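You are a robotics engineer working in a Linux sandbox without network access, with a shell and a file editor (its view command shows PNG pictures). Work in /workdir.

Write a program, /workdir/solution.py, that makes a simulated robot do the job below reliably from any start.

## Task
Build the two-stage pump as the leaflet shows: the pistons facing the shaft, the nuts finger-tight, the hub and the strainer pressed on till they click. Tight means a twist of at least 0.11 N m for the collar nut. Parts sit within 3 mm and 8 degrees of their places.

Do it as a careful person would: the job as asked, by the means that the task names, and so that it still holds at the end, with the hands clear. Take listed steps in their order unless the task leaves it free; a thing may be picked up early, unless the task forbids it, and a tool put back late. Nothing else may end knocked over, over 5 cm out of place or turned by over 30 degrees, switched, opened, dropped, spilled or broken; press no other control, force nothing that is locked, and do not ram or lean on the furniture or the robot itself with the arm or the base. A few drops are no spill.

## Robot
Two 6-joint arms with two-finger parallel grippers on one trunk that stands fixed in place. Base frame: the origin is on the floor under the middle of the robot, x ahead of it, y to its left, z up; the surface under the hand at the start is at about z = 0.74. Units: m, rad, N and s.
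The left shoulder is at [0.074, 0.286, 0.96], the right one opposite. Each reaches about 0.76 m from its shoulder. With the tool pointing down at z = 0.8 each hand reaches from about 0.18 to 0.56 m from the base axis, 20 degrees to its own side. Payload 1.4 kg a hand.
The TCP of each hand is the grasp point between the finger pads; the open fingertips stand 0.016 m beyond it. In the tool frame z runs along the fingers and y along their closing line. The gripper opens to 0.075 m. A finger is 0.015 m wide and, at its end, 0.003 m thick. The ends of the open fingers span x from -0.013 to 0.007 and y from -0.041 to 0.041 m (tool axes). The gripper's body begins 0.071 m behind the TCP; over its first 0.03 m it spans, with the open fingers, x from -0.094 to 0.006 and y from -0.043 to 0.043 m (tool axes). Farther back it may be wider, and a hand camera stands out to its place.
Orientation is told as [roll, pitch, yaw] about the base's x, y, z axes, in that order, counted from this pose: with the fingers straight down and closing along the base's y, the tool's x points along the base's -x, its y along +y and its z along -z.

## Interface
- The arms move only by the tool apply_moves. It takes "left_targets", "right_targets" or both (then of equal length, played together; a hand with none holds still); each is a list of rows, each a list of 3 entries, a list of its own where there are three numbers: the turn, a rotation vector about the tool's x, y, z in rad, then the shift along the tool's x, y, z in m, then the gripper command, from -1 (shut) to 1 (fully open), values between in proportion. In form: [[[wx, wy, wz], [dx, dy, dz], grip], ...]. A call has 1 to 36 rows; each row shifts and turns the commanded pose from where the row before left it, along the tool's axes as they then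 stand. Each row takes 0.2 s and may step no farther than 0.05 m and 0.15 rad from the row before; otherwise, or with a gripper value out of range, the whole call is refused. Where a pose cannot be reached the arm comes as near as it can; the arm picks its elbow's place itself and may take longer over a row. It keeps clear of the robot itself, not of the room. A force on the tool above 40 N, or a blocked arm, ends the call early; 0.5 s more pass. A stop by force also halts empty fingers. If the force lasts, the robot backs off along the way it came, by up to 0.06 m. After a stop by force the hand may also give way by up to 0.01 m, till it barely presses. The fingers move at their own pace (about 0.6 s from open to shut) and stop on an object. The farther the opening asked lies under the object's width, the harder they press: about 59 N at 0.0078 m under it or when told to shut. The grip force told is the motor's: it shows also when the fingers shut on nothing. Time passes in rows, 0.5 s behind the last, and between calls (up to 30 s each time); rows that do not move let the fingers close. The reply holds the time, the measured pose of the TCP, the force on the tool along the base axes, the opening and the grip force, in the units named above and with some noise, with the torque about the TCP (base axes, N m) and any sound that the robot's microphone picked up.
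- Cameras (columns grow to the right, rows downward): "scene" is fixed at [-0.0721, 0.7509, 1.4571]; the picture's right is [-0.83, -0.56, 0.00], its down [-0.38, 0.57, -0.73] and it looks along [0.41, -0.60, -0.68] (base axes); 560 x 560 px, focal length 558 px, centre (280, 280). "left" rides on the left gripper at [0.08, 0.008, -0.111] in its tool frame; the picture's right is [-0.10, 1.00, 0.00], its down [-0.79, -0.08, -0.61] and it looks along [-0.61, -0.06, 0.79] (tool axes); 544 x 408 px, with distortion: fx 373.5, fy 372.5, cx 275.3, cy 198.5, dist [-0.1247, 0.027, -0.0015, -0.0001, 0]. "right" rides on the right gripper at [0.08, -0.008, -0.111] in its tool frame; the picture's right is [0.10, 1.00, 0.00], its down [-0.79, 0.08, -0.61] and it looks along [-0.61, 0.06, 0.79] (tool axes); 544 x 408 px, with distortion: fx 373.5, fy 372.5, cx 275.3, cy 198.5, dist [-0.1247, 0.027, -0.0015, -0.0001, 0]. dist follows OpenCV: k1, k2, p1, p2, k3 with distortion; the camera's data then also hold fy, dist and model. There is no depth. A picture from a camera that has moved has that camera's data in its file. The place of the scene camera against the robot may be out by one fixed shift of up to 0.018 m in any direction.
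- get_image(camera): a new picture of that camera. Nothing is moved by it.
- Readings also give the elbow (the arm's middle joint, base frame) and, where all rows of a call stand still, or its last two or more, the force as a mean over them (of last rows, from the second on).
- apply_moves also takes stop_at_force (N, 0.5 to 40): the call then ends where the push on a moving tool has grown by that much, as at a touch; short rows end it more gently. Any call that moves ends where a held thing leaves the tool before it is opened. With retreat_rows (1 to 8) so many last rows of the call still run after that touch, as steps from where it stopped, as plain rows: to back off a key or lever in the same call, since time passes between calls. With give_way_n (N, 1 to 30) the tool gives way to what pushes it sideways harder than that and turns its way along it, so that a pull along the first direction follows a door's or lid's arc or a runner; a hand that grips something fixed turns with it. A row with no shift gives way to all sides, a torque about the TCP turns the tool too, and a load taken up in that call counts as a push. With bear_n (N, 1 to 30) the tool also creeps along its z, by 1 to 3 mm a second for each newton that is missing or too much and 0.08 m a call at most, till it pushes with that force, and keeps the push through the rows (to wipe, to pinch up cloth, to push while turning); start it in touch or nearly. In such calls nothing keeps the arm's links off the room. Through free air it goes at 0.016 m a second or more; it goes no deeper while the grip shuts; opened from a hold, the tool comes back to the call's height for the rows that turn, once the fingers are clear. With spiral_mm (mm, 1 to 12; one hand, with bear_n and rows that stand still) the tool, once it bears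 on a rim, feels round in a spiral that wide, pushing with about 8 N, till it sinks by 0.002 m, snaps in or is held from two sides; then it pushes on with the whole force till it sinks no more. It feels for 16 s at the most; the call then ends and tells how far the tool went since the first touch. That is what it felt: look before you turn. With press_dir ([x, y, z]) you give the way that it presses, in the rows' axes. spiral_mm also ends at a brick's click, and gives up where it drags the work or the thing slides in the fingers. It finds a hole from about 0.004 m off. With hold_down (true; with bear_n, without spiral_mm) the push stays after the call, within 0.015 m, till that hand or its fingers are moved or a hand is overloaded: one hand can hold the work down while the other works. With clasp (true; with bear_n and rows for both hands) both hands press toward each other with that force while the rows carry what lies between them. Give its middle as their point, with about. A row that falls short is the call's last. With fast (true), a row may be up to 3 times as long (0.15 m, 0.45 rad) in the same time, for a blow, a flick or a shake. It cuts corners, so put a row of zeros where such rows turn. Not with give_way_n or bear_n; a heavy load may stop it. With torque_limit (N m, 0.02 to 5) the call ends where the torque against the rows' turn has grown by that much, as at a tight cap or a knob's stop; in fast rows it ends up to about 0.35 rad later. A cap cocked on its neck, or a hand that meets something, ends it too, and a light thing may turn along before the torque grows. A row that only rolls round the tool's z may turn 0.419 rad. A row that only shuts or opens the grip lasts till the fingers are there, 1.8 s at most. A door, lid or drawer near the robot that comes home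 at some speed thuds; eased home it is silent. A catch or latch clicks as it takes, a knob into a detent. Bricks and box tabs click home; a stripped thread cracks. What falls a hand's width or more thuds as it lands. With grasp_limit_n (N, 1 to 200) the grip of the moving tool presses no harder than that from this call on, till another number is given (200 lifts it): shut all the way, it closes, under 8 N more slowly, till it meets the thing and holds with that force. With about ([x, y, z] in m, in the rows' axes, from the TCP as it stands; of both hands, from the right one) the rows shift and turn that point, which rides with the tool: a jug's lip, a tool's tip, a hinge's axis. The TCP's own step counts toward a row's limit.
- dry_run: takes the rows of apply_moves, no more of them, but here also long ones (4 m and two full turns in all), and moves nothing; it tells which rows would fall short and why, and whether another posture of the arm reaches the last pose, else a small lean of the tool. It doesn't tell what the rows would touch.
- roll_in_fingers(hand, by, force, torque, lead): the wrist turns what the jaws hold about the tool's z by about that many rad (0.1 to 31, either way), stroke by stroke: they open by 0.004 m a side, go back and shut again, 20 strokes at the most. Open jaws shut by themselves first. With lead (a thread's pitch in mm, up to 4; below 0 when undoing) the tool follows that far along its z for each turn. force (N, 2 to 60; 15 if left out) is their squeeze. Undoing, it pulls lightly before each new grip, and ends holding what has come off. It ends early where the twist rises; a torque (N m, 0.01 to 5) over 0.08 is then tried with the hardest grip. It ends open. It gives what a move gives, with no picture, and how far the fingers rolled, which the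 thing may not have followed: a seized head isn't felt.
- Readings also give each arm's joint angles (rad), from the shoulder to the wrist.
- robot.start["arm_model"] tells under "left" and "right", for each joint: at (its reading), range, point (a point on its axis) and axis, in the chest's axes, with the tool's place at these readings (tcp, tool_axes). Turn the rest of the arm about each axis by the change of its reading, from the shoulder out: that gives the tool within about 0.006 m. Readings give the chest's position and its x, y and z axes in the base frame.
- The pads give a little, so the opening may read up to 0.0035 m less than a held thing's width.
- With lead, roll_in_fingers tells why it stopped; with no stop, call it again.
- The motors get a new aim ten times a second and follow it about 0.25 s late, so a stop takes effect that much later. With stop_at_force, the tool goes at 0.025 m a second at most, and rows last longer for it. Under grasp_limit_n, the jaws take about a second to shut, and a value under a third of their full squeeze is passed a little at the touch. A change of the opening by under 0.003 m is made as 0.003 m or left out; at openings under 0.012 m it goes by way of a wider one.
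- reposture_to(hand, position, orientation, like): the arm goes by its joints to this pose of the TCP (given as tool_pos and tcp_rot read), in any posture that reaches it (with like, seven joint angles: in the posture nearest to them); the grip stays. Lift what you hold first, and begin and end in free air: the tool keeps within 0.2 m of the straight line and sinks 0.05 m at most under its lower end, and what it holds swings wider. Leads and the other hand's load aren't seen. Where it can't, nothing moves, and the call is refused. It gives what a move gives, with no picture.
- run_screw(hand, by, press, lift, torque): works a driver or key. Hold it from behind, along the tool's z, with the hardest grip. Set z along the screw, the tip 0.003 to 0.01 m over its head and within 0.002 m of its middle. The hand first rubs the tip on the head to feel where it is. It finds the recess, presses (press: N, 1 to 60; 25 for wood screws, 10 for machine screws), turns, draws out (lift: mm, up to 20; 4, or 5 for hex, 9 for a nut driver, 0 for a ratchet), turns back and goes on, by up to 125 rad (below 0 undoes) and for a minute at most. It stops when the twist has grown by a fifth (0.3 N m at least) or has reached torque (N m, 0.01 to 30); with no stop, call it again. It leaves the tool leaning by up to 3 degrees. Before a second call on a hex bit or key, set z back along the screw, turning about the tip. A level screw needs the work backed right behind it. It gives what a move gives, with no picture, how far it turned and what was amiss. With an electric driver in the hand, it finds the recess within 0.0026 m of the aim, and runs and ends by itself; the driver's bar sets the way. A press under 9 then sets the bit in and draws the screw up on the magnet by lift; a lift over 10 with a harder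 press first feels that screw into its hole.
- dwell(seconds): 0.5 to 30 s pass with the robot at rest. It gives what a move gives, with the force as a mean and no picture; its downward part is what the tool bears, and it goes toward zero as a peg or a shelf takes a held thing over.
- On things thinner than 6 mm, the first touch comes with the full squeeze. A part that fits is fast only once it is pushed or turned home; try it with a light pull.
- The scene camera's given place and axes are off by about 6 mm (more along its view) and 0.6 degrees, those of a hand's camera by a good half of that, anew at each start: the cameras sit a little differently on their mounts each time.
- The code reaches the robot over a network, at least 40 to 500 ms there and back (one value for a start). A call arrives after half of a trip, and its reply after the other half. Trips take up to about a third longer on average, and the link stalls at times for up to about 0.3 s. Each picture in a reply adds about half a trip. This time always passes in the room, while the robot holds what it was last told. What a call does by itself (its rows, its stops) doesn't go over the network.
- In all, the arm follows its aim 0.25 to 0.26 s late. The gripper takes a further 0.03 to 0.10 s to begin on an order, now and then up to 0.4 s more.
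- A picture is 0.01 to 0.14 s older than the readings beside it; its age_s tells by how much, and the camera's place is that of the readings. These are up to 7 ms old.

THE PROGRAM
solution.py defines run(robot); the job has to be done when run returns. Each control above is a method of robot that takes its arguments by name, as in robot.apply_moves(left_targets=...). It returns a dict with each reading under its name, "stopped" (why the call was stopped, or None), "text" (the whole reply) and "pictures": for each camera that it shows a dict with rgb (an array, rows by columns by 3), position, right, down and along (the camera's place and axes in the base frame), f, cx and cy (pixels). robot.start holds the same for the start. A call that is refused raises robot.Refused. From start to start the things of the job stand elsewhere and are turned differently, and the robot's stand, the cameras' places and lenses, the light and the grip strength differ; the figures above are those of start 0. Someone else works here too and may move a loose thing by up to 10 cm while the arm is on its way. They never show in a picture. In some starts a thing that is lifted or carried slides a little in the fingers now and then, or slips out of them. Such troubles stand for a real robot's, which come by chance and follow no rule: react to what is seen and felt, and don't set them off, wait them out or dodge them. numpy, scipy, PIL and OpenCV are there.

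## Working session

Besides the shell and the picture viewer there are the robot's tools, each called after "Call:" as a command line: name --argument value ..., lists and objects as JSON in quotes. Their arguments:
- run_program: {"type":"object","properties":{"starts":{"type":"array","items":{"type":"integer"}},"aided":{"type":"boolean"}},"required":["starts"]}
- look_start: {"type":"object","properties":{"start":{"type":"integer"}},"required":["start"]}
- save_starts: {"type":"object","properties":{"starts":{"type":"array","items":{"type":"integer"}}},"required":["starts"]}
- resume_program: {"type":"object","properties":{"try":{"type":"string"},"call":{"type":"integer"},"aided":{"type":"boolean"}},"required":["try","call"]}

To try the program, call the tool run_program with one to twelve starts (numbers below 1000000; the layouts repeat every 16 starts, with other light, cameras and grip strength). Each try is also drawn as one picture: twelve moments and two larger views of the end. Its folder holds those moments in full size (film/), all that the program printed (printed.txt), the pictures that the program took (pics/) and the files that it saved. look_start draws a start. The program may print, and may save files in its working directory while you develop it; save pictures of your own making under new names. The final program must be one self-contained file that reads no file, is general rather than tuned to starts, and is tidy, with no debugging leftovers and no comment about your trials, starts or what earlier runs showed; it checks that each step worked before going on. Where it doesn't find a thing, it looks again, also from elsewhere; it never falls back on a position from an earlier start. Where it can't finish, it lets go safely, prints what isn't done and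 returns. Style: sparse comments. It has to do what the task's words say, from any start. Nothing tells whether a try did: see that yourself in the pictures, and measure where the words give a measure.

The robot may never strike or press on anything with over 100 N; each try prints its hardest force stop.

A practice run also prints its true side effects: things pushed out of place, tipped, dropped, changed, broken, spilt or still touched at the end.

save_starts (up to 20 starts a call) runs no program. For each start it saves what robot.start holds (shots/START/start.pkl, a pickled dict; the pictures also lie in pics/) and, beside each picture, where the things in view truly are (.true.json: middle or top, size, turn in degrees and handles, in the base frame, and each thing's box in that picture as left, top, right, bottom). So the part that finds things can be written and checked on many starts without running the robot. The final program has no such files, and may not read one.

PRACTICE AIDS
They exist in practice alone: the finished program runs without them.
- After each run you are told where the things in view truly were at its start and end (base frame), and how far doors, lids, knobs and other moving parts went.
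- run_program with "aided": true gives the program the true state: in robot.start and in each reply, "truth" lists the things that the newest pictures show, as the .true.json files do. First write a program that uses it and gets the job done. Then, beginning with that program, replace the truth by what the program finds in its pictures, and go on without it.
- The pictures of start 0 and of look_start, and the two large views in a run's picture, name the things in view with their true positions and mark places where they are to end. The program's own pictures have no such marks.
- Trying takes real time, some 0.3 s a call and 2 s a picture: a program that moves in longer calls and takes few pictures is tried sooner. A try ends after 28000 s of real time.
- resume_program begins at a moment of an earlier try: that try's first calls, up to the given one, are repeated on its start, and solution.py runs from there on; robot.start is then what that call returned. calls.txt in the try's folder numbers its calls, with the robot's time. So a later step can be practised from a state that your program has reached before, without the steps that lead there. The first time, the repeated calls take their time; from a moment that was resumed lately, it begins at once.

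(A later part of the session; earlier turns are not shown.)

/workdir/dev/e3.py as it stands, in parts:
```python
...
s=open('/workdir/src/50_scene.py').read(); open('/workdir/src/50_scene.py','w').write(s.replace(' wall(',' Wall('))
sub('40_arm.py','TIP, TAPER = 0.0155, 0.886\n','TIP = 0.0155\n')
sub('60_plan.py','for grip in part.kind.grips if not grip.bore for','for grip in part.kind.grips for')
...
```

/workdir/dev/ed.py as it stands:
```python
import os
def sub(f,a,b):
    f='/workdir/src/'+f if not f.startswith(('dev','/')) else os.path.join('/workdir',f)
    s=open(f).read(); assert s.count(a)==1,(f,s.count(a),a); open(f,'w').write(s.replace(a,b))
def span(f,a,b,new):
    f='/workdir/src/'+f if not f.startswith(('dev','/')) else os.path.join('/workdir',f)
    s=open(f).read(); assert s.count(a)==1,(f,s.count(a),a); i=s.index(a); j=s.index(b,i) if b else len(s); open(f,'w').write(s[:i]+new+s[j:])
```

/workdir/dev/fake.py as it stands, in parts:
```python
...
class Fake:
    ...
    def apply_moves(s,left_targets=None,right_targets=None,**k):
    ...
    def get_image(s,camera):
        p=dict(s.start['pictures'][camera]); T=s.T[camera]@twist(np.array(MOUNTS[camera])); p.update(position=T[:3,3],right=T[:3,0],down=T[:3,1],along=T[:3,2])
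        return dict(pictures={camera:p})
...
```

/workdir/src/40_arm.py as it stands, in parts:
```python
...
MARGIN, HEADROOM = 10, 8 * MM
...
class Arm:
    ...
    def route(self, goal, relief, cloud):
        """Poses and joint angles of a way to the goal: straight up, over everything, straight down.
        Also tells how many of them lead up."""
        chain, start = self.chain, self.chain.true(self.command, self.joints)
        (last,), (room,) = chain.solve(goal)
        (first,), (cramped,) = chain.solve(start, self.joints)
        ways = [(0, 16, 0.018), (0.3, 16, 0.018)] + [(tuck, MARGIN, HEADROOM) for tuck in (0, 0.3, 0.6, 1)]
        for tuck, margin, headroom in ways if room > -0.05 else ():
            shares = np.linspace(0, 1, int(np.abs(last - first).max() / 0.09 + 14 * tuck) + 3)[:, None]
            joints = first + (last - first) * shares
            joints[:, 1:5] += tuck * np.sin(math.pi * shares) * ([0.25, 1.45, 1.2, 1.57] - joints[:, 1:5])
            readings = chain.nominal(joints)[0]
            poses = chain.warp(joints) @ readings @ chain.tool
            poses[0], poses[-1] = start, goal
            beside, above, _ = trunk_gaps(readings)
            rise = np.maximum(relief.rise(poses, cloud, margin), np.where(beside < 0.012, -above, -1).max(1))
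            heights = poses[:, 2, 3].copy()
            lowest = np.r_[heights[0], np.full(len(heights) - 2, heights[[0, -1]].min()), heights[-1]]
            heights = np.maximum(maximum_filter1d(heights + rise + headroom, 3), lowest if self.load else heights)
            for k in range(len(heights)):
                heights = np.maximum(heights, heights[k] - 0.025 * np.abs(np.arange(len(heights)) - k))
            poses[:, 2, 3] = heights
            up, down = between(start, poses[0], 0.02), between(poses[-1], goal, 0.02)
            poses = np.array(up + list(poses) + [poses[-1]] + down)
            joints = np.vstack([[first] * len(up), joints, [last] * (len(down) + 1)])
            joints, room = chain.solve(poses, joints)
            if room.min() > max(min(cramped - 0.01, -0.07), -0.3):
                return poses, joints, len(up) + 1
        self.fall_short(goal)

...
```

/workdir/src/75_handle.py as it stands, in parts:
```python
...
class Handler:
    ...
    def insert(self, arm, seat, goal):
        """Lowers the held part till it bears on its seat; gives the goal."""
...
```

```bash
cd /workdir && awk '$1>=313 && $1<=353' runs/022_start12/log.txt | cut -c1-170; sed -n '/^31[4-9] /,/^352 /p' runs/022_start12/mycalls.txt | grep -v "lead\|get_image" | cut -c1-220 | sed 's/cpu.*sim//'
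```

```text
 313   part 0.59 0.561 280 [-0.155 -0.253 -0.028 -0.000 -0.000 0.000]
 322   closed 14.5 12.2 [-0.3 -0.5 1.3 -1.2 1.3 -1.7] [-1.6 1.4 3.8]
 324   held 0.533 211 [1.0 -1.5 -0.1 -0.5 -5.7 -0.0] wide 0.64 [2.0 -1.7 -1.4 -0.6 -28.3 -53.9]
 326   held 0.651 212 [-0.0 0.1 -0.1 -0.5 2.8 0.0] wide 0.652 [-0.1 0.1 -0.0 -1.2 5.6 0.0]
 328   down 0.443
 331 eccentric bearing right 1.25 True tool [19.6 -0.0] [0.338 0.079 0.747] 40
 334   pump 0.639 248 [1.3 0.3 -0.4 1.3 1.6 -4.8] [0.7 0.7 0.9 7.0 4.3 4.6]
 334   seen  [0.000 0.000 0.000 0.000 0.000 0.000]
 334   part 0.0174 0.0144 322 [-0.255 0.213 0.062 -0.000 -0.000 -0.000]
 334 views 5 0.00263 0.00826
 338   pump 0.657 757 [1.0 1.0 -0.4 0.5 3.8 -2.4] [0.5 0.6 0.8 2.7 3.6 2.3]
 343   pump 0.618 439 [0.2 -1.0 -1.8 -4.9 -4.6 1.6] [1.1 1.9 1.7 8.1 4.3 4.6]
 345   pump 0.658 865 [-0.3 -0.3 0.0 2.1 -4.4 2.3] [0.4 0.5 0.6 2.5 2.8 2.7]
 345 views 22 0.06 0.0919
314 apply_moves left rows 1 {}  1.2 | [0.3855, -0.0517, 0.7726] [2.3, -1.7, 0.0] [0.01, 0.05, -0.01] op 0.019 |  
315 apply_moves left rows 1 {}  0.8 | [0.3861, -0.0509, 0.7739] [2.0, -1.8, -1.3] [-0.05, 0.03, 0.01] op 0.019 |  
316 apply_moves left rows 1 {}  0.9 | [0.3879, -0.0535, 0.7764] [-1.4, 0.5, -0.2] [-0.01, 0.0, -0.02] op 0.019 |  
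317 apply_moves left rows 3 {'stop_at_force': 7}  1.5 | [0.3856, -0.0522, 0.7614] [0.0, -0.2, 1.0] [0.03, -0.03, 0.02] op 0.019 |  
318 apply_moves left rows 1 {'stop_at_force': 7}  1.1 | [0.385, -0.0502, 0.7601] [0.6, -0.8, 0.1] [0.03, 0.03, -0.01] op 0.019 | stopped in row 1 (left hand): the force on the tool changed by as muc
319 apply_moves left rows 1 {'stop_at_force': 7}  0.9 | [0.3853, -0.0512, 0.7596] [1.3, -0.6, 3.3] [0.03, -0.03, 0.04] op 0.019 |  
320 apply_moves left rows 1 {'stop_at_force': 7}  0.9 | [0.3853, -0.0526, 0.7588] [-2.0, 2.9, 2.3] [0.02, -0.01, 0.02] op 0.019 |  
321 apply_moves left rows 1 {'stop_at_force': 7}  0.9 | [0.3863, -0.0516, 0.7587] [0.3, -0.7, 5.9] [0.0, -0.15, 0.02] op 0.019 |  
322 apply_moves left rows 1 {}  5.6 | [0.386, -0.0522, 0.7587] [-1.6, 1.4, 3.8] [0.01, -0.06, 0.0] op 0.0145 |  
323 apply_moves left rows 1 {}  0.9 | [0.3862, -0.0533, 0.7648] [-0.1, -0.2, -2.4] [-0.01, 0.0, -0.01] op 0.0145 |  
325 apply_moves left rows 17 {}  4.8 | [0.3145, 0.0922, 0.7703] [0.7, -1.2, -0.6] [0.03, 0.03, 0.04] op 0.0144 |  
327 apply_moves left rows 1 {}  1.2 | [0.3185, 0.0895, 0.7679] [0.1, -1.2, -0.9] [0.0, -0.03, 0.01] op 0.0144 |  
328 apply_moves left rows 8 {'bear_n': 4, 'press_dir': [0.22798, -0.00195, 0.97366]}  2.2 | [0.3179, 0.0896, 0.7575] [0.2, -0.9, -1.0] [0.02, 0.01, 0.0] op 0.0144 |  
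329 apply_moves left rows 1 {}  0.9 | [0.3171, 0.0891, 0.7573] [2.1, -0.1, 1.9] [0.0, -0.07, -0.03] op 0.0144 |  
330 apply_moves left rows 1 {}  1.1 | [0.3169, 0.089, 0.7574] [-0.8, 1.2, 0.7] [-0.02, -0.04, 0.03] op 0.0224 |  
331 apply_moves left rows 1 {}  0.9 | [0.3163, 0.0904, 0.7738] [0.3, -0.1, -1.7] [-0.03, -0.01, 0.01] op 0.0224 |  
332 apply_moves left rows 24 {}  5.7 | [0.2016, 0.5138, 0.953] [-1.0, 1.2, -0.7] [0.03, -0.02, 0.06] op 0.0224 |  
333 apply_moves right rows 27 {}  6.1 | [0.3224, 0.0875, 0.8076] [-1.1, -0.2, -0.2] [0.0, 0.02, 0.01] op 0.075 |  ['heard: thud']
335 apply_moves right rows 24 {}  6.7 | [0.3223, 0.0153, 0.9072] [-1.0, -0.4, -1.3] [-0.01, 0.01, -0.04] op 0.075 |  
337 apply_moves right rows 20 {}  5.5 | [0.3228, 0.0136, 0.9104] [2.3, 2.1, 0.0] [-0.01, 0.03, -0.02] op 0.075 |  
339 apply_moves right rows 13 {}  4.1 | [0.2317, 0.0691, 0.9101] [1.9, 2.2, 1.1] [0.02, 0.0, 0.01] op 0.075 |  
341 apply_moves right rows 28 {}  7.5 | [0.2253, -0.5183, 0.9571] [-1.1, 1.0, -1.0] [-0.02, -0.01, 0.03] op 0.075 |  
342 apply_moves left rows 23 {}  5.3 | [0.2835, 0.1904, 0.9084] [0.4, 0.2, 0.7] [-0.01, 0.01, -0.01] op 0.0224 |  
344 apply_moves left rows 10 {}  3.6 | [0.3548, 0.0458, 0.9052] [-1.3, 2.0, -0.2] [0.0, 0.04, 0.0] op 0.0224 |  
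346 apply_moves left rows 23 {}  7.1 | [0.1671, 0.4544, 0.9037] [0.0, 0.3, 0.3] [0.05, -0.03, 0.03] op 0.0224 |  
348 apply_moves left rows 26 {}  6.7 | [0.4177, 0.47, 0.9071] [-2.4, -0.7, -0.4] [0.03, -0.02, 0.0] op 0.0224 |  
350 apply_moves left rows 27 {}  6.7 | [0.4164, 0.4691, 0.904] [-1.8, -0.9, -0.1] [0.0, -0.05, 0.04] op 0.0224 |  
352 apply_moves left rows 14 {}  4.1 | [0.2297, 0.3816, 0.9119] [1.3, 0.3, 0.8] [-0.03, -0.02, 0.01] op 0.0224 |  
```

```bash
cd /workdir; sed -n '/^25[2-9] /,/^312 /p' runs/022_start12/mycalls.txt | grep "left rows [0-9][0-9]\|heard" | cut -c1-200 | sed 's/cpu.*sim//'
```

```text
252 apply_moves left rows 21 {'bear_n': 6, 'press_dir': [0.4434, 0.00262, 0.89632]}  5.4 | [0.499, 0.0086, 0.8075] [-0.8, 1.4, 6.8] [-0.04, 0.0, -0.09] op 0.0374 |  
260 apply_moves left rows 23 {}  7.1 | [0.2051, 0.5124, 0.952] [0.3, 1.2, 0.7] [0.02, -0.03, -0.01] op 0.075 |  
278 apply_moves left rows 28 {}  6.3 | [0.3859, -0.0386, 0.8029] [-2.4, 3.5, 0.0] [0.0, -0.01, 0.03] op 0.049 |  
290 apply_moves left rows 26 {}  7.3 | [0.202, 0.5142, 0.9539] [0.1, 0.8, 0.1] [0.03, 0.03, -0.02] op 0.019 |  
310 apply_moves left rows 26 {}  5.8 | [0.3815, -0.0472, 0.8143] [-2.2, 2.7, 0.4] [-0.02, 0.02, -0.01] op 0.049 |  
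```

Call:
resume_program --try "022_start12" --call 333

```text
start 12: the program ran to its end; ended at 696 s after 1 calls; force stops 0; side effects: tp ring on the floor; picture: runs/024_start12/film.png
truly, at the start (base frame, m): drive shaft middle [0.486, 0.17, 0.771], turned -178.0 degrees; idler gear middle [0.654, -0.015, 0.761], turned -80.0 degrees; port plate middle [0.348, 0.415, 0.749], turned -23.0 degrees; eccentric bearing middle [0.394, -0.054, 0.747], turned 55.0 degrees; piston element middle [0.287, -0.397, 0.753], turned 85.0 degrees; piston element middle [0.302, -0.274, 0.753], turned -80.0 degrees; piston element middle [0.512, -0.24, 0.753], turned -139.0 degrees; bearing carrier middle [0.53, 0.399, 0.749], turned -177.0 degrees; shaft bearing middle [0.579, -0.204, 0.745], turned -141.0 degrees; bronze spacer middle [0.517, -0.302, 0.745], turned -131.0 degrees; drive spider middle [0.617, -0.351, 0.745], turned 123.0 degrees; collar nut middle [0.285, -0.057, 0.748], turned 138.0 degrees; collar nut middle [0.363, -0.283, 0.748], turned 98.0 degrees; collar nut middle [0.318, -0.135, 0.748], turned 137.0 degrees; coupling hub middle [0.458, -0.443, 0.752], turned 50.0 degrees; suction strainer middle [0.501, 0.279, 0.766], turned -10.0 degrees
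truly, at the end (base frame, m): drive shaft middle [0.5, 0.0, 0.811], turned -84.0 degrees; idler gear middle [0.5, -0.03, 0.781], turned -79.0 degrees; port plate middle [0.5, 0.0, 0.793], turned -90.0 degrees; piston element middle [0.287, -0.397, 0.753], turned 85.0 degrees; piston element middle [0.302, -0.274, 0.753], turned -80.0 degrees; piston element middle [0.512, -0.24, 0.753], turned -139.0 degrees; bearing carrier middle [0.53, 0.399, 0.749], turned -177.0 degrees; shaft bearing middle [0.579, -0.204, 0.745], turned -141.0 degrees; bronze spacer middle [0.517, -0.302, 0.745], turned -131.0 degrees; drive spider middle [0.617, -0.351, 0.745], turned 123.0 degrees; collar nut middle [0.285, -0.057, 0.748], turned 138.0 degrees; collar nut middle [0.363, -0.283, 0.748], turned 98.0 degrees; collar nut middle [0.318, -0.135, 0.748], turned 137.0 degrees; coupling hub middle [0.458, -0.443, 0.752], turned 50.0 degrees; suction strainer middle [0.614, 0.344, 0.758], turned -136.0 degrees; gear board middle [0.49, 0.19, 0.75], turned -90.0 degrees
```

```bash
cd /workdir; ls runs/023_start12/film runs/023_start12/pics; python - <<'E'
import sys; sys.path.insert(0,'dev')
from dl import *
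a=cv2.imread('runs/023_start12/film.png')[...,::-1]; print(a.shape)
cv2.imwrite('tmp/v.png',a[a.shape[0]//2:,:,::-1])
E
```

```text
runs/023_start12/film:
00_0s.png
01_28s.png
02_53s.png
03_77s.png
04_120s.png
05_157s.png
06_190s.png
07_242s.png
08_303s.png
09_379s.png
10_448s.png
11_522s.png

runs/023_start12/pics:
285_scene.json
285_scene.png
(1000, 1280, 3)
```

View /workdir/tmp/v.png

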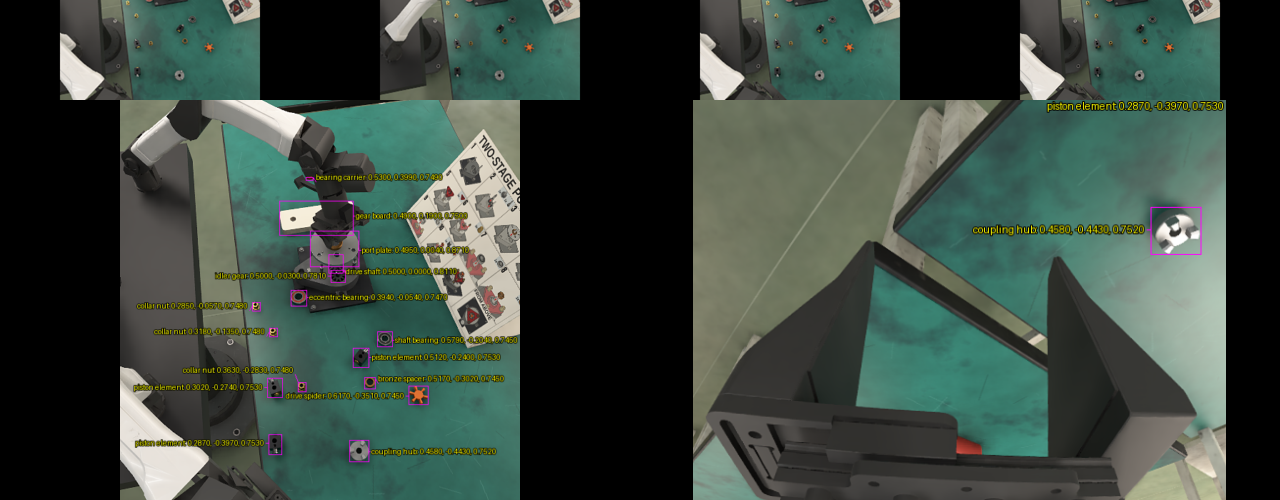

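View /workdir/runs/023_start12/pics/285_scene.png

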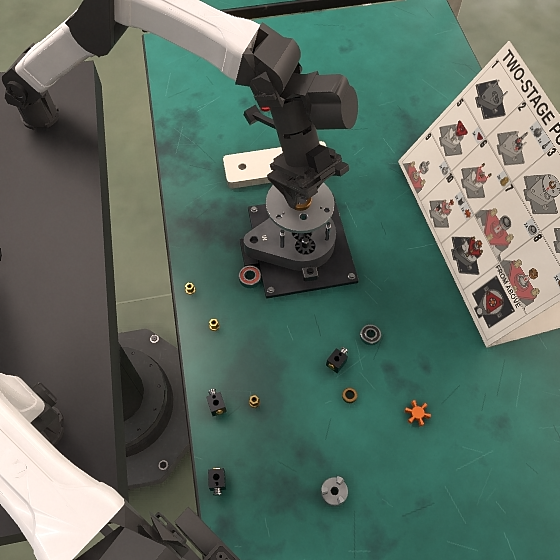

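```bash
cd /workdir && cat > solution.py <<'E'
def run(robot):
    robot.apply_moves(left_targets=[[[0,0,0],[0,0,-0.03],-1]]*2+[[[0,0,0],[0.03,0.0,-0.01],-1]]*6)
    robot.dwell(seconds=3)
    robot.get_image(camera="scene")
E
```

```text
(no output)
```

Call:
resume_program --try "022_start12" --call 244

```text
start 12: the program ran to its end; ended at 528 s after 3 calls; force stops 0; side effects: tp plate is still touched; picture: runs/025_start12/film.png
truly, at the start (base frame, m): drive shaft middle [0.486, 0.17, 0.771], turned -178.0 degrees; idler gear middle [0.654, -0.015, 0.761], turned -80.0 degrees; port plate middle [0.348, 0.415, 0.749], turned -23.0 degrees; eccentric bearing middle [0.394, -0.054, 0.747], turned 55.0 degrees; piston element middle [0.287, -0.397, 0.753], turned 85.0 degrees; piston element middle [0.302, -0.274, 0.753], turned -80.0 degrees; piston element middle [0.512, -0.24, 0.753], turned -139.0 degrees; bearing carrier middle [0.53, 0.399, 0.749], turned -177.0 degrees; shaft bearing middle [0.579, -0.204, 0.745], turned -141.0 degrees; bronze spacer middle [0.517, -0.302, 0.745], turned -131.0 degrees; drive spider middle [0.617, -0.351, 0.745], turned 123.0 degrees; collar nut middle [0.285, -0.057, 0.748], turned 138.0 degrees; collar nut middle [0.363, -0.283, 0.748], turned 98.0 degrees; collar nut middle [0.318, -0.135, 0.748], turned 137.0 degrees; coupling hub middle [0.458, -0.443, 0.752], turned 50.0 degrees; suction strainer middle [0.501, 0.279, 0.766], turned -10.0 degrees
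truly, at the end (base frame, m): drive shaft middle [0.5, 0.0, 0.811], turned -84.0 degrees; idler gear middle [0.5, -0.03, 0.781], turned -79.0 degrees; port plate middle [0.397, 0.197, 0.909], turned -90.0 degrees; eccentric bearing middle [0.394, -0.054, 0.747], turned 55.0 degrees; piston element middle [0.287, -0.397, 0.753], turned 85.0 degrees; piston element middle [0.302, -0.274, 0.753], turned -80.0 degrees; piston element middle [0.512, -0.24, 0.753], turned -139.0 degrees; bearing carrier middle [0.53, 0.399, 0.749], turned -177.0 degrees; shaft bearing middle [0.579, -0.204, 0.745], turned -141.0 degrees; bronze spacer middle [0.517, -0.302, 0.745], turned -131.0 degrees; drive spider middle [0.617, -0.351, 0.745], turned 123.0 degrees; collar nut middle [0.285, -0.057, 0.748], turned 138.0 degrees; collar nut middle [0.363, -0.283, 0.748], turned 98.0 degrees; collar nut middle [0.318, -0.135, 0.748], turned 137.0 degrees; coupling hub middle [0.458, -0.443, 0.752], turned 50.0 degrees; suction strainer middle [0.614, 0.344, 0.758], turned -136.0 degrees
```

```bash
cd /workdir/dev && python - <<'E'
from ed import *
sub('40_arm.py','ways = [(0, 16, 0.018), (0.3, 16, 0.018)] + [(tuck, MARGIN, HEADROOM) for tuck in (0, 0.3, 0.6, 1)]',
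 'ways = [(tuck, *gaps) for gaps in ((16, 0.022), (13, 0.015), (MARGIN, HEADROOM)) for tuck in (0, 0.3, 0.6, 1)]')
sub('40_arm.py','(tuck, *gaps) for gaps in','(tuck, *berth) for berth in')
E
cd .. && ./mk dbg && cd dev && python fake.py | tr '\n' ' '
```

```text
2654 lines
0 46 1 43 2 46 3 34 4 36 5 30 6 44 7 28 8 44 9 44 10 46 11 44 12 33 13 43 14 32 15 27 
```

Call:
run_program --starts '[6,12,9,8]'

```text
start 6: the program ran to its end; ended at 1254 s after 803 calls; force stops 0; side effects: none; picture: runs/026_start6/film.png
truly, at the start (base frame, m): drive shaft middle [0.445, -0.104, 0.79], turned -171.0 degrees; idler gear middle [0.351, 0.124, 0.761], turned 144.0 degrees; port plate middle [0.407, 0.436, 0.749], turned -66.0 degrees; eccentric bearing middle [0.381, -0.136, 0.747], turned -120.0 degrees; piston element middle [0.522, -0.378, 0.753], turned 106.0 degrees; piston element middle [0.392, -0.341, 0.753], turned -8.0 degrees; piston element middle [0.336, 0.057, 0.753], turned 95.0 degrees; bearing carrier middle [0.63, 0.375, 0.749], turned 121.0 degrees; shaft bearing middle [0.331, -0.347, 0.745], turned 127.0 degrees; bronze spacer middle [0.399, -0.211, 0.745], turned 86.0 degrees; drive spider middle [0.618, -0.056, 0.745], turned -152.0 degrees; collar nut middle [0.335, -0.025, 0.748], turned 128.0 degrees; collar nut middle [0.537, -0.206, 0.748], turned 30.0 degrees; collar nut middle [0.554, -0.098, 0.748], turned 122.0 degrees; coupling hub middle [0.291, -0.203, 0.752], turned -48.0 degrees; suction strainer middle [0.453, 0.171, 0.758], turned 53.0 degrees
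truly, at the end (base frame, m): port plate middle [0.5, 0.05, 0.793], turned -90.0 degrees; piston element middle [0.5, 0.092, 0.805], turned 90.0 degrees; piston element middle [0.536, 0.029, 0.805], turned -31.0 degrees; piston element middle [0.463, 0.029, 0.805], turned -150.0 degrees; bearing carrier middle [0.489, 0.044, 0.828], turned 30.0 degrees; shaft bearing middle [0.5, 0.05, 0.832], turned -177.0 degrees; bronze spacer middle [0.5, 0.049, 0.842], turned 128.0 degrees; drive spider middle [0.5, 0.049, 0.868], turned -142.0 degrees; collar nut middle [0.541, 0.026, 0.834], turned -12.0 degrees; collar nut middle [0.5, 0.097, 0.834], turned -94.0 degrees; collar nut middle [0.459, 0.026, 0.834], turned 8.0 degrees; coupling hub middle [0.5, 0.05, 0.861], turned -22.0 degrees; suction strainer middle [0.412, 0.05, 0.799], turned 111.0 degrees
Trying again: the left arm didn't arrive.
The pump is built.

start 12: the program ran to its end; ended at 276 s after 96 calls; force stops 0; side effects: none; picture: runs/026_start12/film.png
truly, at the start (base frame, m): drive shaft middle [0.486, 0.17, 0.771], turned -178.0 degrees; idler gear middle [0.654, -0.015, 0.761], turned -80.0 degrees; port plate middle [0.348, 0.415, 0.749], turned -23.0 degrees; eccentric bearing middle [0.394, -0.054, 0.747], turned 55.0 degrees; piston element middle [0.287, -0.397, 0.753], turned 85.0 degrees; piston element middle [0.302, -0.274, 0.753], turned -80.0 degrees; piston element middle [0.512, -0.24, 0.753], turned -139.0 degrees; bearing carrier middle [0.53, 0.399, 0.749], turned -177.0 degrees; shaft bearing middle [0.579, -0.204, 0.745], turned -141.0 degrees; bronze spacer middle [0.517, -0.302, 0.745], turned -131.0 degrees; drive spider middle [0.617,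 -0.351, 0.745], turned 123.0 degrees; collar nut middle [0.285, -0.057, 0.748], turned 138.0 degrees; collar nut middle [0.363, -0.283, 0.748], turned 98.0 degrees; collar nut middle [0.318, -0.135, 0.748], turned 137.0 degrees; coupling hub middle [0.458, -0.443, 0.752], turned 50.0 degrees; suction strainer middle [0.501, 0.279, 0.766], turned -10.0 degrees
truly, at the end (base frame, m): drive shaft middle [0.486, 0.17, 0.771], turned -178.0 degrees; idler gear middle [0.723, -0.136, 0.759], turned -107.0 degrees; port plate middle [0.348, 0.415, 0.749], turned -23.0 degrees; eccentric bearing middle [0.394, -0.054, 0.747], turned 55.0 degrees; piston element middle [0.287, -0.397, 0.753], turned 85.0 degrees; piston element middle [0.302, -0.274, 0.753], turned -80.0 degrees; piston element middle [0.512, -0.24, 0.753], turned -139.0 degrees; bearing carrier middle [0.53, 0.399, 0.749], turned -177.0 degrees; shaft bearing middle [0.579, -0.204, 0.745], turned -141.0 degrees; bronze spacer middle [0.517, -0.302, 0.745], turned -131.0 degrees; drive spider middle [0.617, -0.351, 0.745], turned 123.0 degrees; collar nut middle [0.285, -0.057, 0.748], turned 138.0 degrees; collar nut middle [0.363, -0.283, 0.748], turned 98.0 degrees; collar nut middle [0.318, -0.135, 0.748], turned 137.0 degrees; coupling hub middle [0.458, -0.443, 0.752], turned 50.0 degrees; suction strainer middle [0.501, 0.279, 0.766], turned -10.0 degrees
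Trying again: the fingers miss the idler gear.
Trying again: no way is found to take the idler gear.
Trying again: no way is found to take the idler gear.
Trying again: no way is found to take the idler gear.
Trying again: no way is found to take the idler gear.
Trying again: no way is found to take the idler gear.
Stopped: no way is found to take the idler gear. Not done: idler gear, drive shaft, port plate, eccentric bearing, piston element, piston element, piston element, bearing carrier, collar nut, collar nut, collar nut, shaft bearing, bronze spacer, coupling hub, suction strainer, drive spider.

start 9: the program ran to its end; ended at 1139 s after 759 calls; force stops 0; side effects: none; picture: runs/026_start9/film.png
truly, at the start (base frame, m): drive shaft middle [0.286, 0.182, 0.79], turned -11.0 degrees; idler gear middle [0.602, 0.296, 0.761], turned -147.0 degrees; port plate middle [0.402, 0.43, 0.749], turned -90.0 degrees; eccentric bearing middle [0.599, 0.102, 0.747], turned -110.0 degrees; piston element middle [0.3, -0.098, 0.753], turned -163.0 degrees; piston element middle [0.343, 0.01, 0.753], turned 89.0 degrees; piston element middle [0.44, -0.245, 0.753], turned -5.0 degrees; bearing carrier middle [0.596, 0.44, 0.749], turned -106.0 degrees; shaft bearing middle [0.414, -0.097, 0.745], turned 59.0 degrees; bronze spacer middle [0.618, -0.206, 0.745], turned 3.0 degrees; drive spider middle [0.582, 0.183, 0.745], turned 168.0 degrees; collar nut middle [0.36, -0.105, 0.748], turned -159.0 degrees; collar nut middle [0.232, 0.105, 0.748], turned 12.0 degrees; collar nut middle [0.549, 0.01, 0.748], turned -17.0 degrees; coupling hub middle [0.37, -0.249, 0.752], turned 72.0 degrees; suction strainer middle [0.325, 0.158, 0.758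], turned 120.0 degrees
truly, at the end (base frame, m): idler gear middle [0.45, 0.07, 0.781], turned 174.0 degrees; port plate middle [0.45, 0.1, 0.793], turned -90.0 degrees; piston element middle [0.486, 0.079, 0.805], turned -31.0 degrees; piston element middle [0.413, 0.078, 0.805], turned -150.0 degrees; bearing carrier middle [0.449, 0.112, 0.828], turned -90.0 degrees; shaft bearing middle [0.45, 0.1, 0.832], turned 76.0 degrees; drive spider middle [0.449, 0.099, 0.868], turned 106.0 degrees; collar nut middle [0.491, 0.076, 0.834], turned 117.0 degrees; collar nut middle [0.409, 0.076, 0.834], turned -78.0 degrees; collar nut middle [0.45, 0.147, 0.834], turned -169.0 degrees; coupling hub middle [0.45, 0.1, 0.861], turned 106.0 degrees; suction strainer middle [0.362, 0.1, 0.799], turned -100.0 degrees; gear board middle [0.44, 0.29, 0.75], turned -90.0 degrees
The pump is built.

start 8: the program ran to its end; ended at 848 s after 478 calls; force stops 0; side effects: none; picture: runs/026_start8/film.png
truly, at the start (base frame, m): drive shaft middle [0.299, 0.342, 0.79], turned 82.0 degrees; idler gear middle [0.335, 0.005, 0.761], turned 126.0 degrees; port plate middle [0.371, 0.496, 0.749], turned 53.0 degrees; eccentric bearing middle [0.668, 0.086, 0.747], turned -82.0 degrees; piston element middle [0.319, 0.107, 0.753], turned 131.0 degrees; piston element middle [0.416, -0.014, 0.753], turned -86.0 degrees; piston element middle [0.295, -0.174, 0.753], turned 133.0 degrees; bearing carrier middle [0.668, 0.552, 0.749], turned 107.0 degrees; shaft bearing middle [0.572, -0.113, 0.745], turned 106.0 degrees; bronze spacer middle [0.572, -0.271, 0.745], turned 43.0 degrees; drive spider middle [0.594, -0.033, 0.745], turned 179.0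 degrees; collar nut middle [0.445, -0.253, 0.748], turned 79.0 degrees; collar nut middle [0.528, 0.0, 0.748], turned -89.0 degrees; collar nut middle [0.599, 0.076, 0.748], turned -170.0 degrees; coupling hub middle [0.437, -0.165, 0.752], turned -76.0 degrees; suction strainer middle [0.44, 0.084, 0.776], turned 109.0 degrees
truly, at the end (base frame, m): drive shaft middle [0.5, 0.15, 0.811], turned 36.0 degrees; port plate middle [0.5, 0.15, 0.793], turned -90.0 degrees; eccentric bearing middle [0.501, 0.152, 0.809], turned -15.0 degrees; piston element middle [0.464, 0.129, 0.805], turned -149.0 degrees; piston element middle [0.499, 0.192, 0.805], turned 89.0 degrees; bearing carrier middle [0.51, 0.145, 0.828], turned 150.0 degrees; bronze spacer middle [0.572, -0.271, 0.745], turned 43.0 degrees; drive spider middle [0.594, -0.033, 0.745], turned 179.0 degrees; collar nut middle [0.459, 0.126, 0.834], turned 11.0 degrees; collar nut middle [0.541, 0.126, 0.834], turned 118.0 degrees; collar nut middle [0.677, 0.041, 0.748], turned -156.0 degrees; suction strainer middle [0.44, 0.084, 0.776], turned 109.0 degrees; gear board middle [0.49, 0.34, 0.75], turned -90.0 degrees
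Trying again: the collar nut isn't where it was.
Trying again: no way is found to take the collar nut.
Trying again: no way is found to take the collar nut.
Trying again: no way is found to take the collar nut.
Trying again: no way is found to take the collar nut.
Trying again: no way is found to take the collar nut.
Trying again: no way is found to take the collar nut.
Stopped: no way is found to take the collar nut. Not done: collar nut, shaft bearing, bronze spacer, coupling hub, suction strainer, drive spider.
```

```bash
cd /workdir && ls && ls runs | tail -20 && wc -l src/* && cat runs/026_start12/log.txt | head -80
```

```text
dev
mk
pics
runs
shots
solution.py
src
start0
tmp
013_start9
014_start14
015_start14
016_start14
017_start14
018_start14
019_start14
020_start14
021_start14
022_start0
022_start11
022_start12
022_start6
023_start12
024_start12
025_start12
026_start12
026_start6
026_start8
026_start9
   108 src/00_base.py
   210 src/10_shape.py
   183 src/20_view.py
   114 src/25_parts.py
   124 src/30_chain.py
   261 src/40_arm.py
   266 src/50_scene.py
   230 src/55_detect.py
   246 src/60_plan.py
   242 src/70_survey.py
   311 src/75_handle.py
   108 src/77_nuts.py
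   138 src/80_job.py
  2541 total
   6 mount left 0.593 [1.2 2.1 -5.7 -0.9 3.6 3.3]
  14 mount right 0.508 [-0.5 1.9 -5.3 2.0 0.0 0.5]
  18 first sight left 0.659 [0.484 0.010 0.726 -0.003 0.081 0.004]
  20 pump left 0.585 [2.4 -2.9 1.1 -4.8 5.4 -8.5]
  22 pump left 0.63 [2.3 2.3 2.2 -0.7 5.1 1.9]
  24 pump left 0.632 [0.8 -0.5 3.1 3.9 1.1 -1.2]
  26 pump left 0.609 [0.7 0.2 0.6 -5.2 2.0 -2.3]
  28 pump left 0.683 [-1.9 -0.6 0.7 0.1 6.4 -2.4]
  30 pump left 0.624 [0.7 -0.1 1.6 -6.8 6.1 0.2]
  32 pump left 0.65 [1.1 -0.1 1.2 1.4 0.3 2.6]
  35 first sight right 0.678 [0.498 0.008 0.739 0.031 0.007 0.001]
  37 pump right 0.68 [0.7 0.2 0.9 3.4 6.6 6.0]
  39 pump right 0.658 [-1.6 0.3 -0.7 -7.4 -3.1 8.5]
  41 pump right 0.669 [0.0 1.1 1.5 -0.8 -4.6 0.5]
  43 pump right 0.652 [-1.4 1.8 -0.6 0.2 -3.7 -2.2]
  45 pump right 0.636 [1.0 -0.7 -2.4 7.2 3.2 5.1]
  47 pump right 0.635 [1.6 -1.2 -1.0 1.3 13.9 0.9]
  49 pump right 0.671 [-0.3 1.6 0.8 -5.0 1.9 1.7]
  49 pump at [0.509 -0.014 0.740 0.000 0.000 -0.033] [32.4 -16.2 11.9 -74.3 37.7 -4.1 -34.4 5.6 -6.9 -11.6 -0.0 -3.4 6.7 9.0 -4.8 -5.2 -0.1 -0.2 2.5 -3.2 -3.2 0.8] [-26.2 -5.1 20.5 1.3 30.7 4.5 -10.2 19.8 -18.3 1.1 0.0 3.4 5.0 -0.6 -5.7 -4.2 -0.4 0.0 2.6 -2.6 3.9 0.6]
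  49 STATE cal real 73 s sim 94.2
  49   pump 0.671 616 [-0.1 0.9 0.6 -3.3 1.9 1.5] [0.4 0.4 0.4 3.0 2.6 2.1]
  49   pump 0.637 733 [0.5 -0.7 -2.0 4.9 -2.6 1.4] [0.9 0.7 0.8 3.4 3.2 2.9]
  49   pump 0.67 587 [-0.9 -0.4 0.8 0.9 -2.0 -2.1] [0.4 0.3 0.4 2.3 3.2 2.1]
  49   pump 0.678 558 [0.4 -0.5 0.6 0.4 2.1 -1.2] [0.4 0.3 0.4 2.1 3.1 2.3]
  49   pump 0.65 572 [0.5 0.0 0.6 1.0 0.1 2.2] [0.4 0.4 0.4 2.4 3.3 2.4]
  49   pump 0.69 699 [-0.8 -0.3 0.3 0.3 -0.2 -2.8] [0.7 0.7 0.8 2.7 3.5 2.4]
  49   pump 0.632 601 [0.3 0.4 -0.3 1.8 2.9 -0.0] [0.4 0.4 0.4 3.3 2.7 2.3]
  49   pump 0.585 585 [-0.2 -0.8 -0.2 0.0 -3.0 -2.8] [0.5 0.4 0.5 2.8 2.8 2.7]
  49 views 10 0.0496 0.0558
  67 ('gear board', 5.0) ('eccentric bearing', 4.6) ('shaft bearing', 3.8) ('bearing carrier', 3.7) ('port plate', 3.3) ('collar nut', 3.1) ('idler gear', 2.8) ('suction strainer', 2.6) ('piston element', 2.5) ('drive shaft', 2.4) ('collar nut', 2.4) ('coupling hub', 1.2) ('piston element', 1.1) ('piston element', 1.0) ('bronze spacer', 1.0) ('drive spider', 1.0) ('collar nut', 0.9)
  67 STATE survey real 142 s sim 166
  67 idler gear right 8.33 False tool [-12.4 -26.0] [0.664 -0.034 0.761] 16.1
  69   seen idler gear [-1.2 -1.1 0.0 0.0 0.0 -2.8]
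  71   part 0.526 0.458 221 [-0.5 0.7 0.9 0.0 0.0 2.0]
  77   closed 0 16.1 [-0.4 -0.3 0.8 -0.9 -2.0 3.3] [-4.1 -1.3 0.3]
  78 TROUBLE the fingers miss the idler gear
  79 idler gear right 8.2 False tool [22.4 26.0] [0.663 -0.034 0.761] 16.1
  82   seen  [0.000 0.000 0.000 0.000 0.000 0.000]
  82   part 0.0451 0.0357 261 [1.7 0.1 -0.1 -0.0 0.0 -18.4]
  82 SEARCH idler gear [0.663 -0.034 0.761]
  82 views 6 0.0114 0
  84   pump 0.642 653 [0.5 1.1 -1.2 1.6 4.2 3.0] [0.7 0.4 0.6 3.2 3.7 2.9]
  86   pump 0.657 338 [-0.261 -1.347 0.720 -1.372 1.389 -1.047] [0.7 0.5 0.8 3.2 4.3 3.3]
  90   pump 0.646 683 [0.4 0.6 -1.0 0.7 1.3 5.7] [0.5 0.4 0.5 3.0 2.6 2.3]
  90 idler gear right 8.58 False tool [26.9 -32.9] [0.696 -0.088 0.761] 12
  92   seen idler gear [0.000 0.000 0.000 0.000 0.000 0.000]
  92 SEARCH idler gear [0.696 -0.088 0.761]
  92 views 5 0.0616 0.0571
  94   pump 0.736 312 [-0.8 2.2 -2.6 -1.8 -2.3 4.5] [1.7 1.0 1.7 7.2 7.9 5.9]
  94 TROUBLE no way is found to take the idler gear
  94 TROUBLE no way is found to take the idler gear
  94 TROUBLE no way is found to take the idler gear
  94 TROUBLE no way is found to take the idler gear
  94 TROUBLE no way is found to take the idler gear
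```

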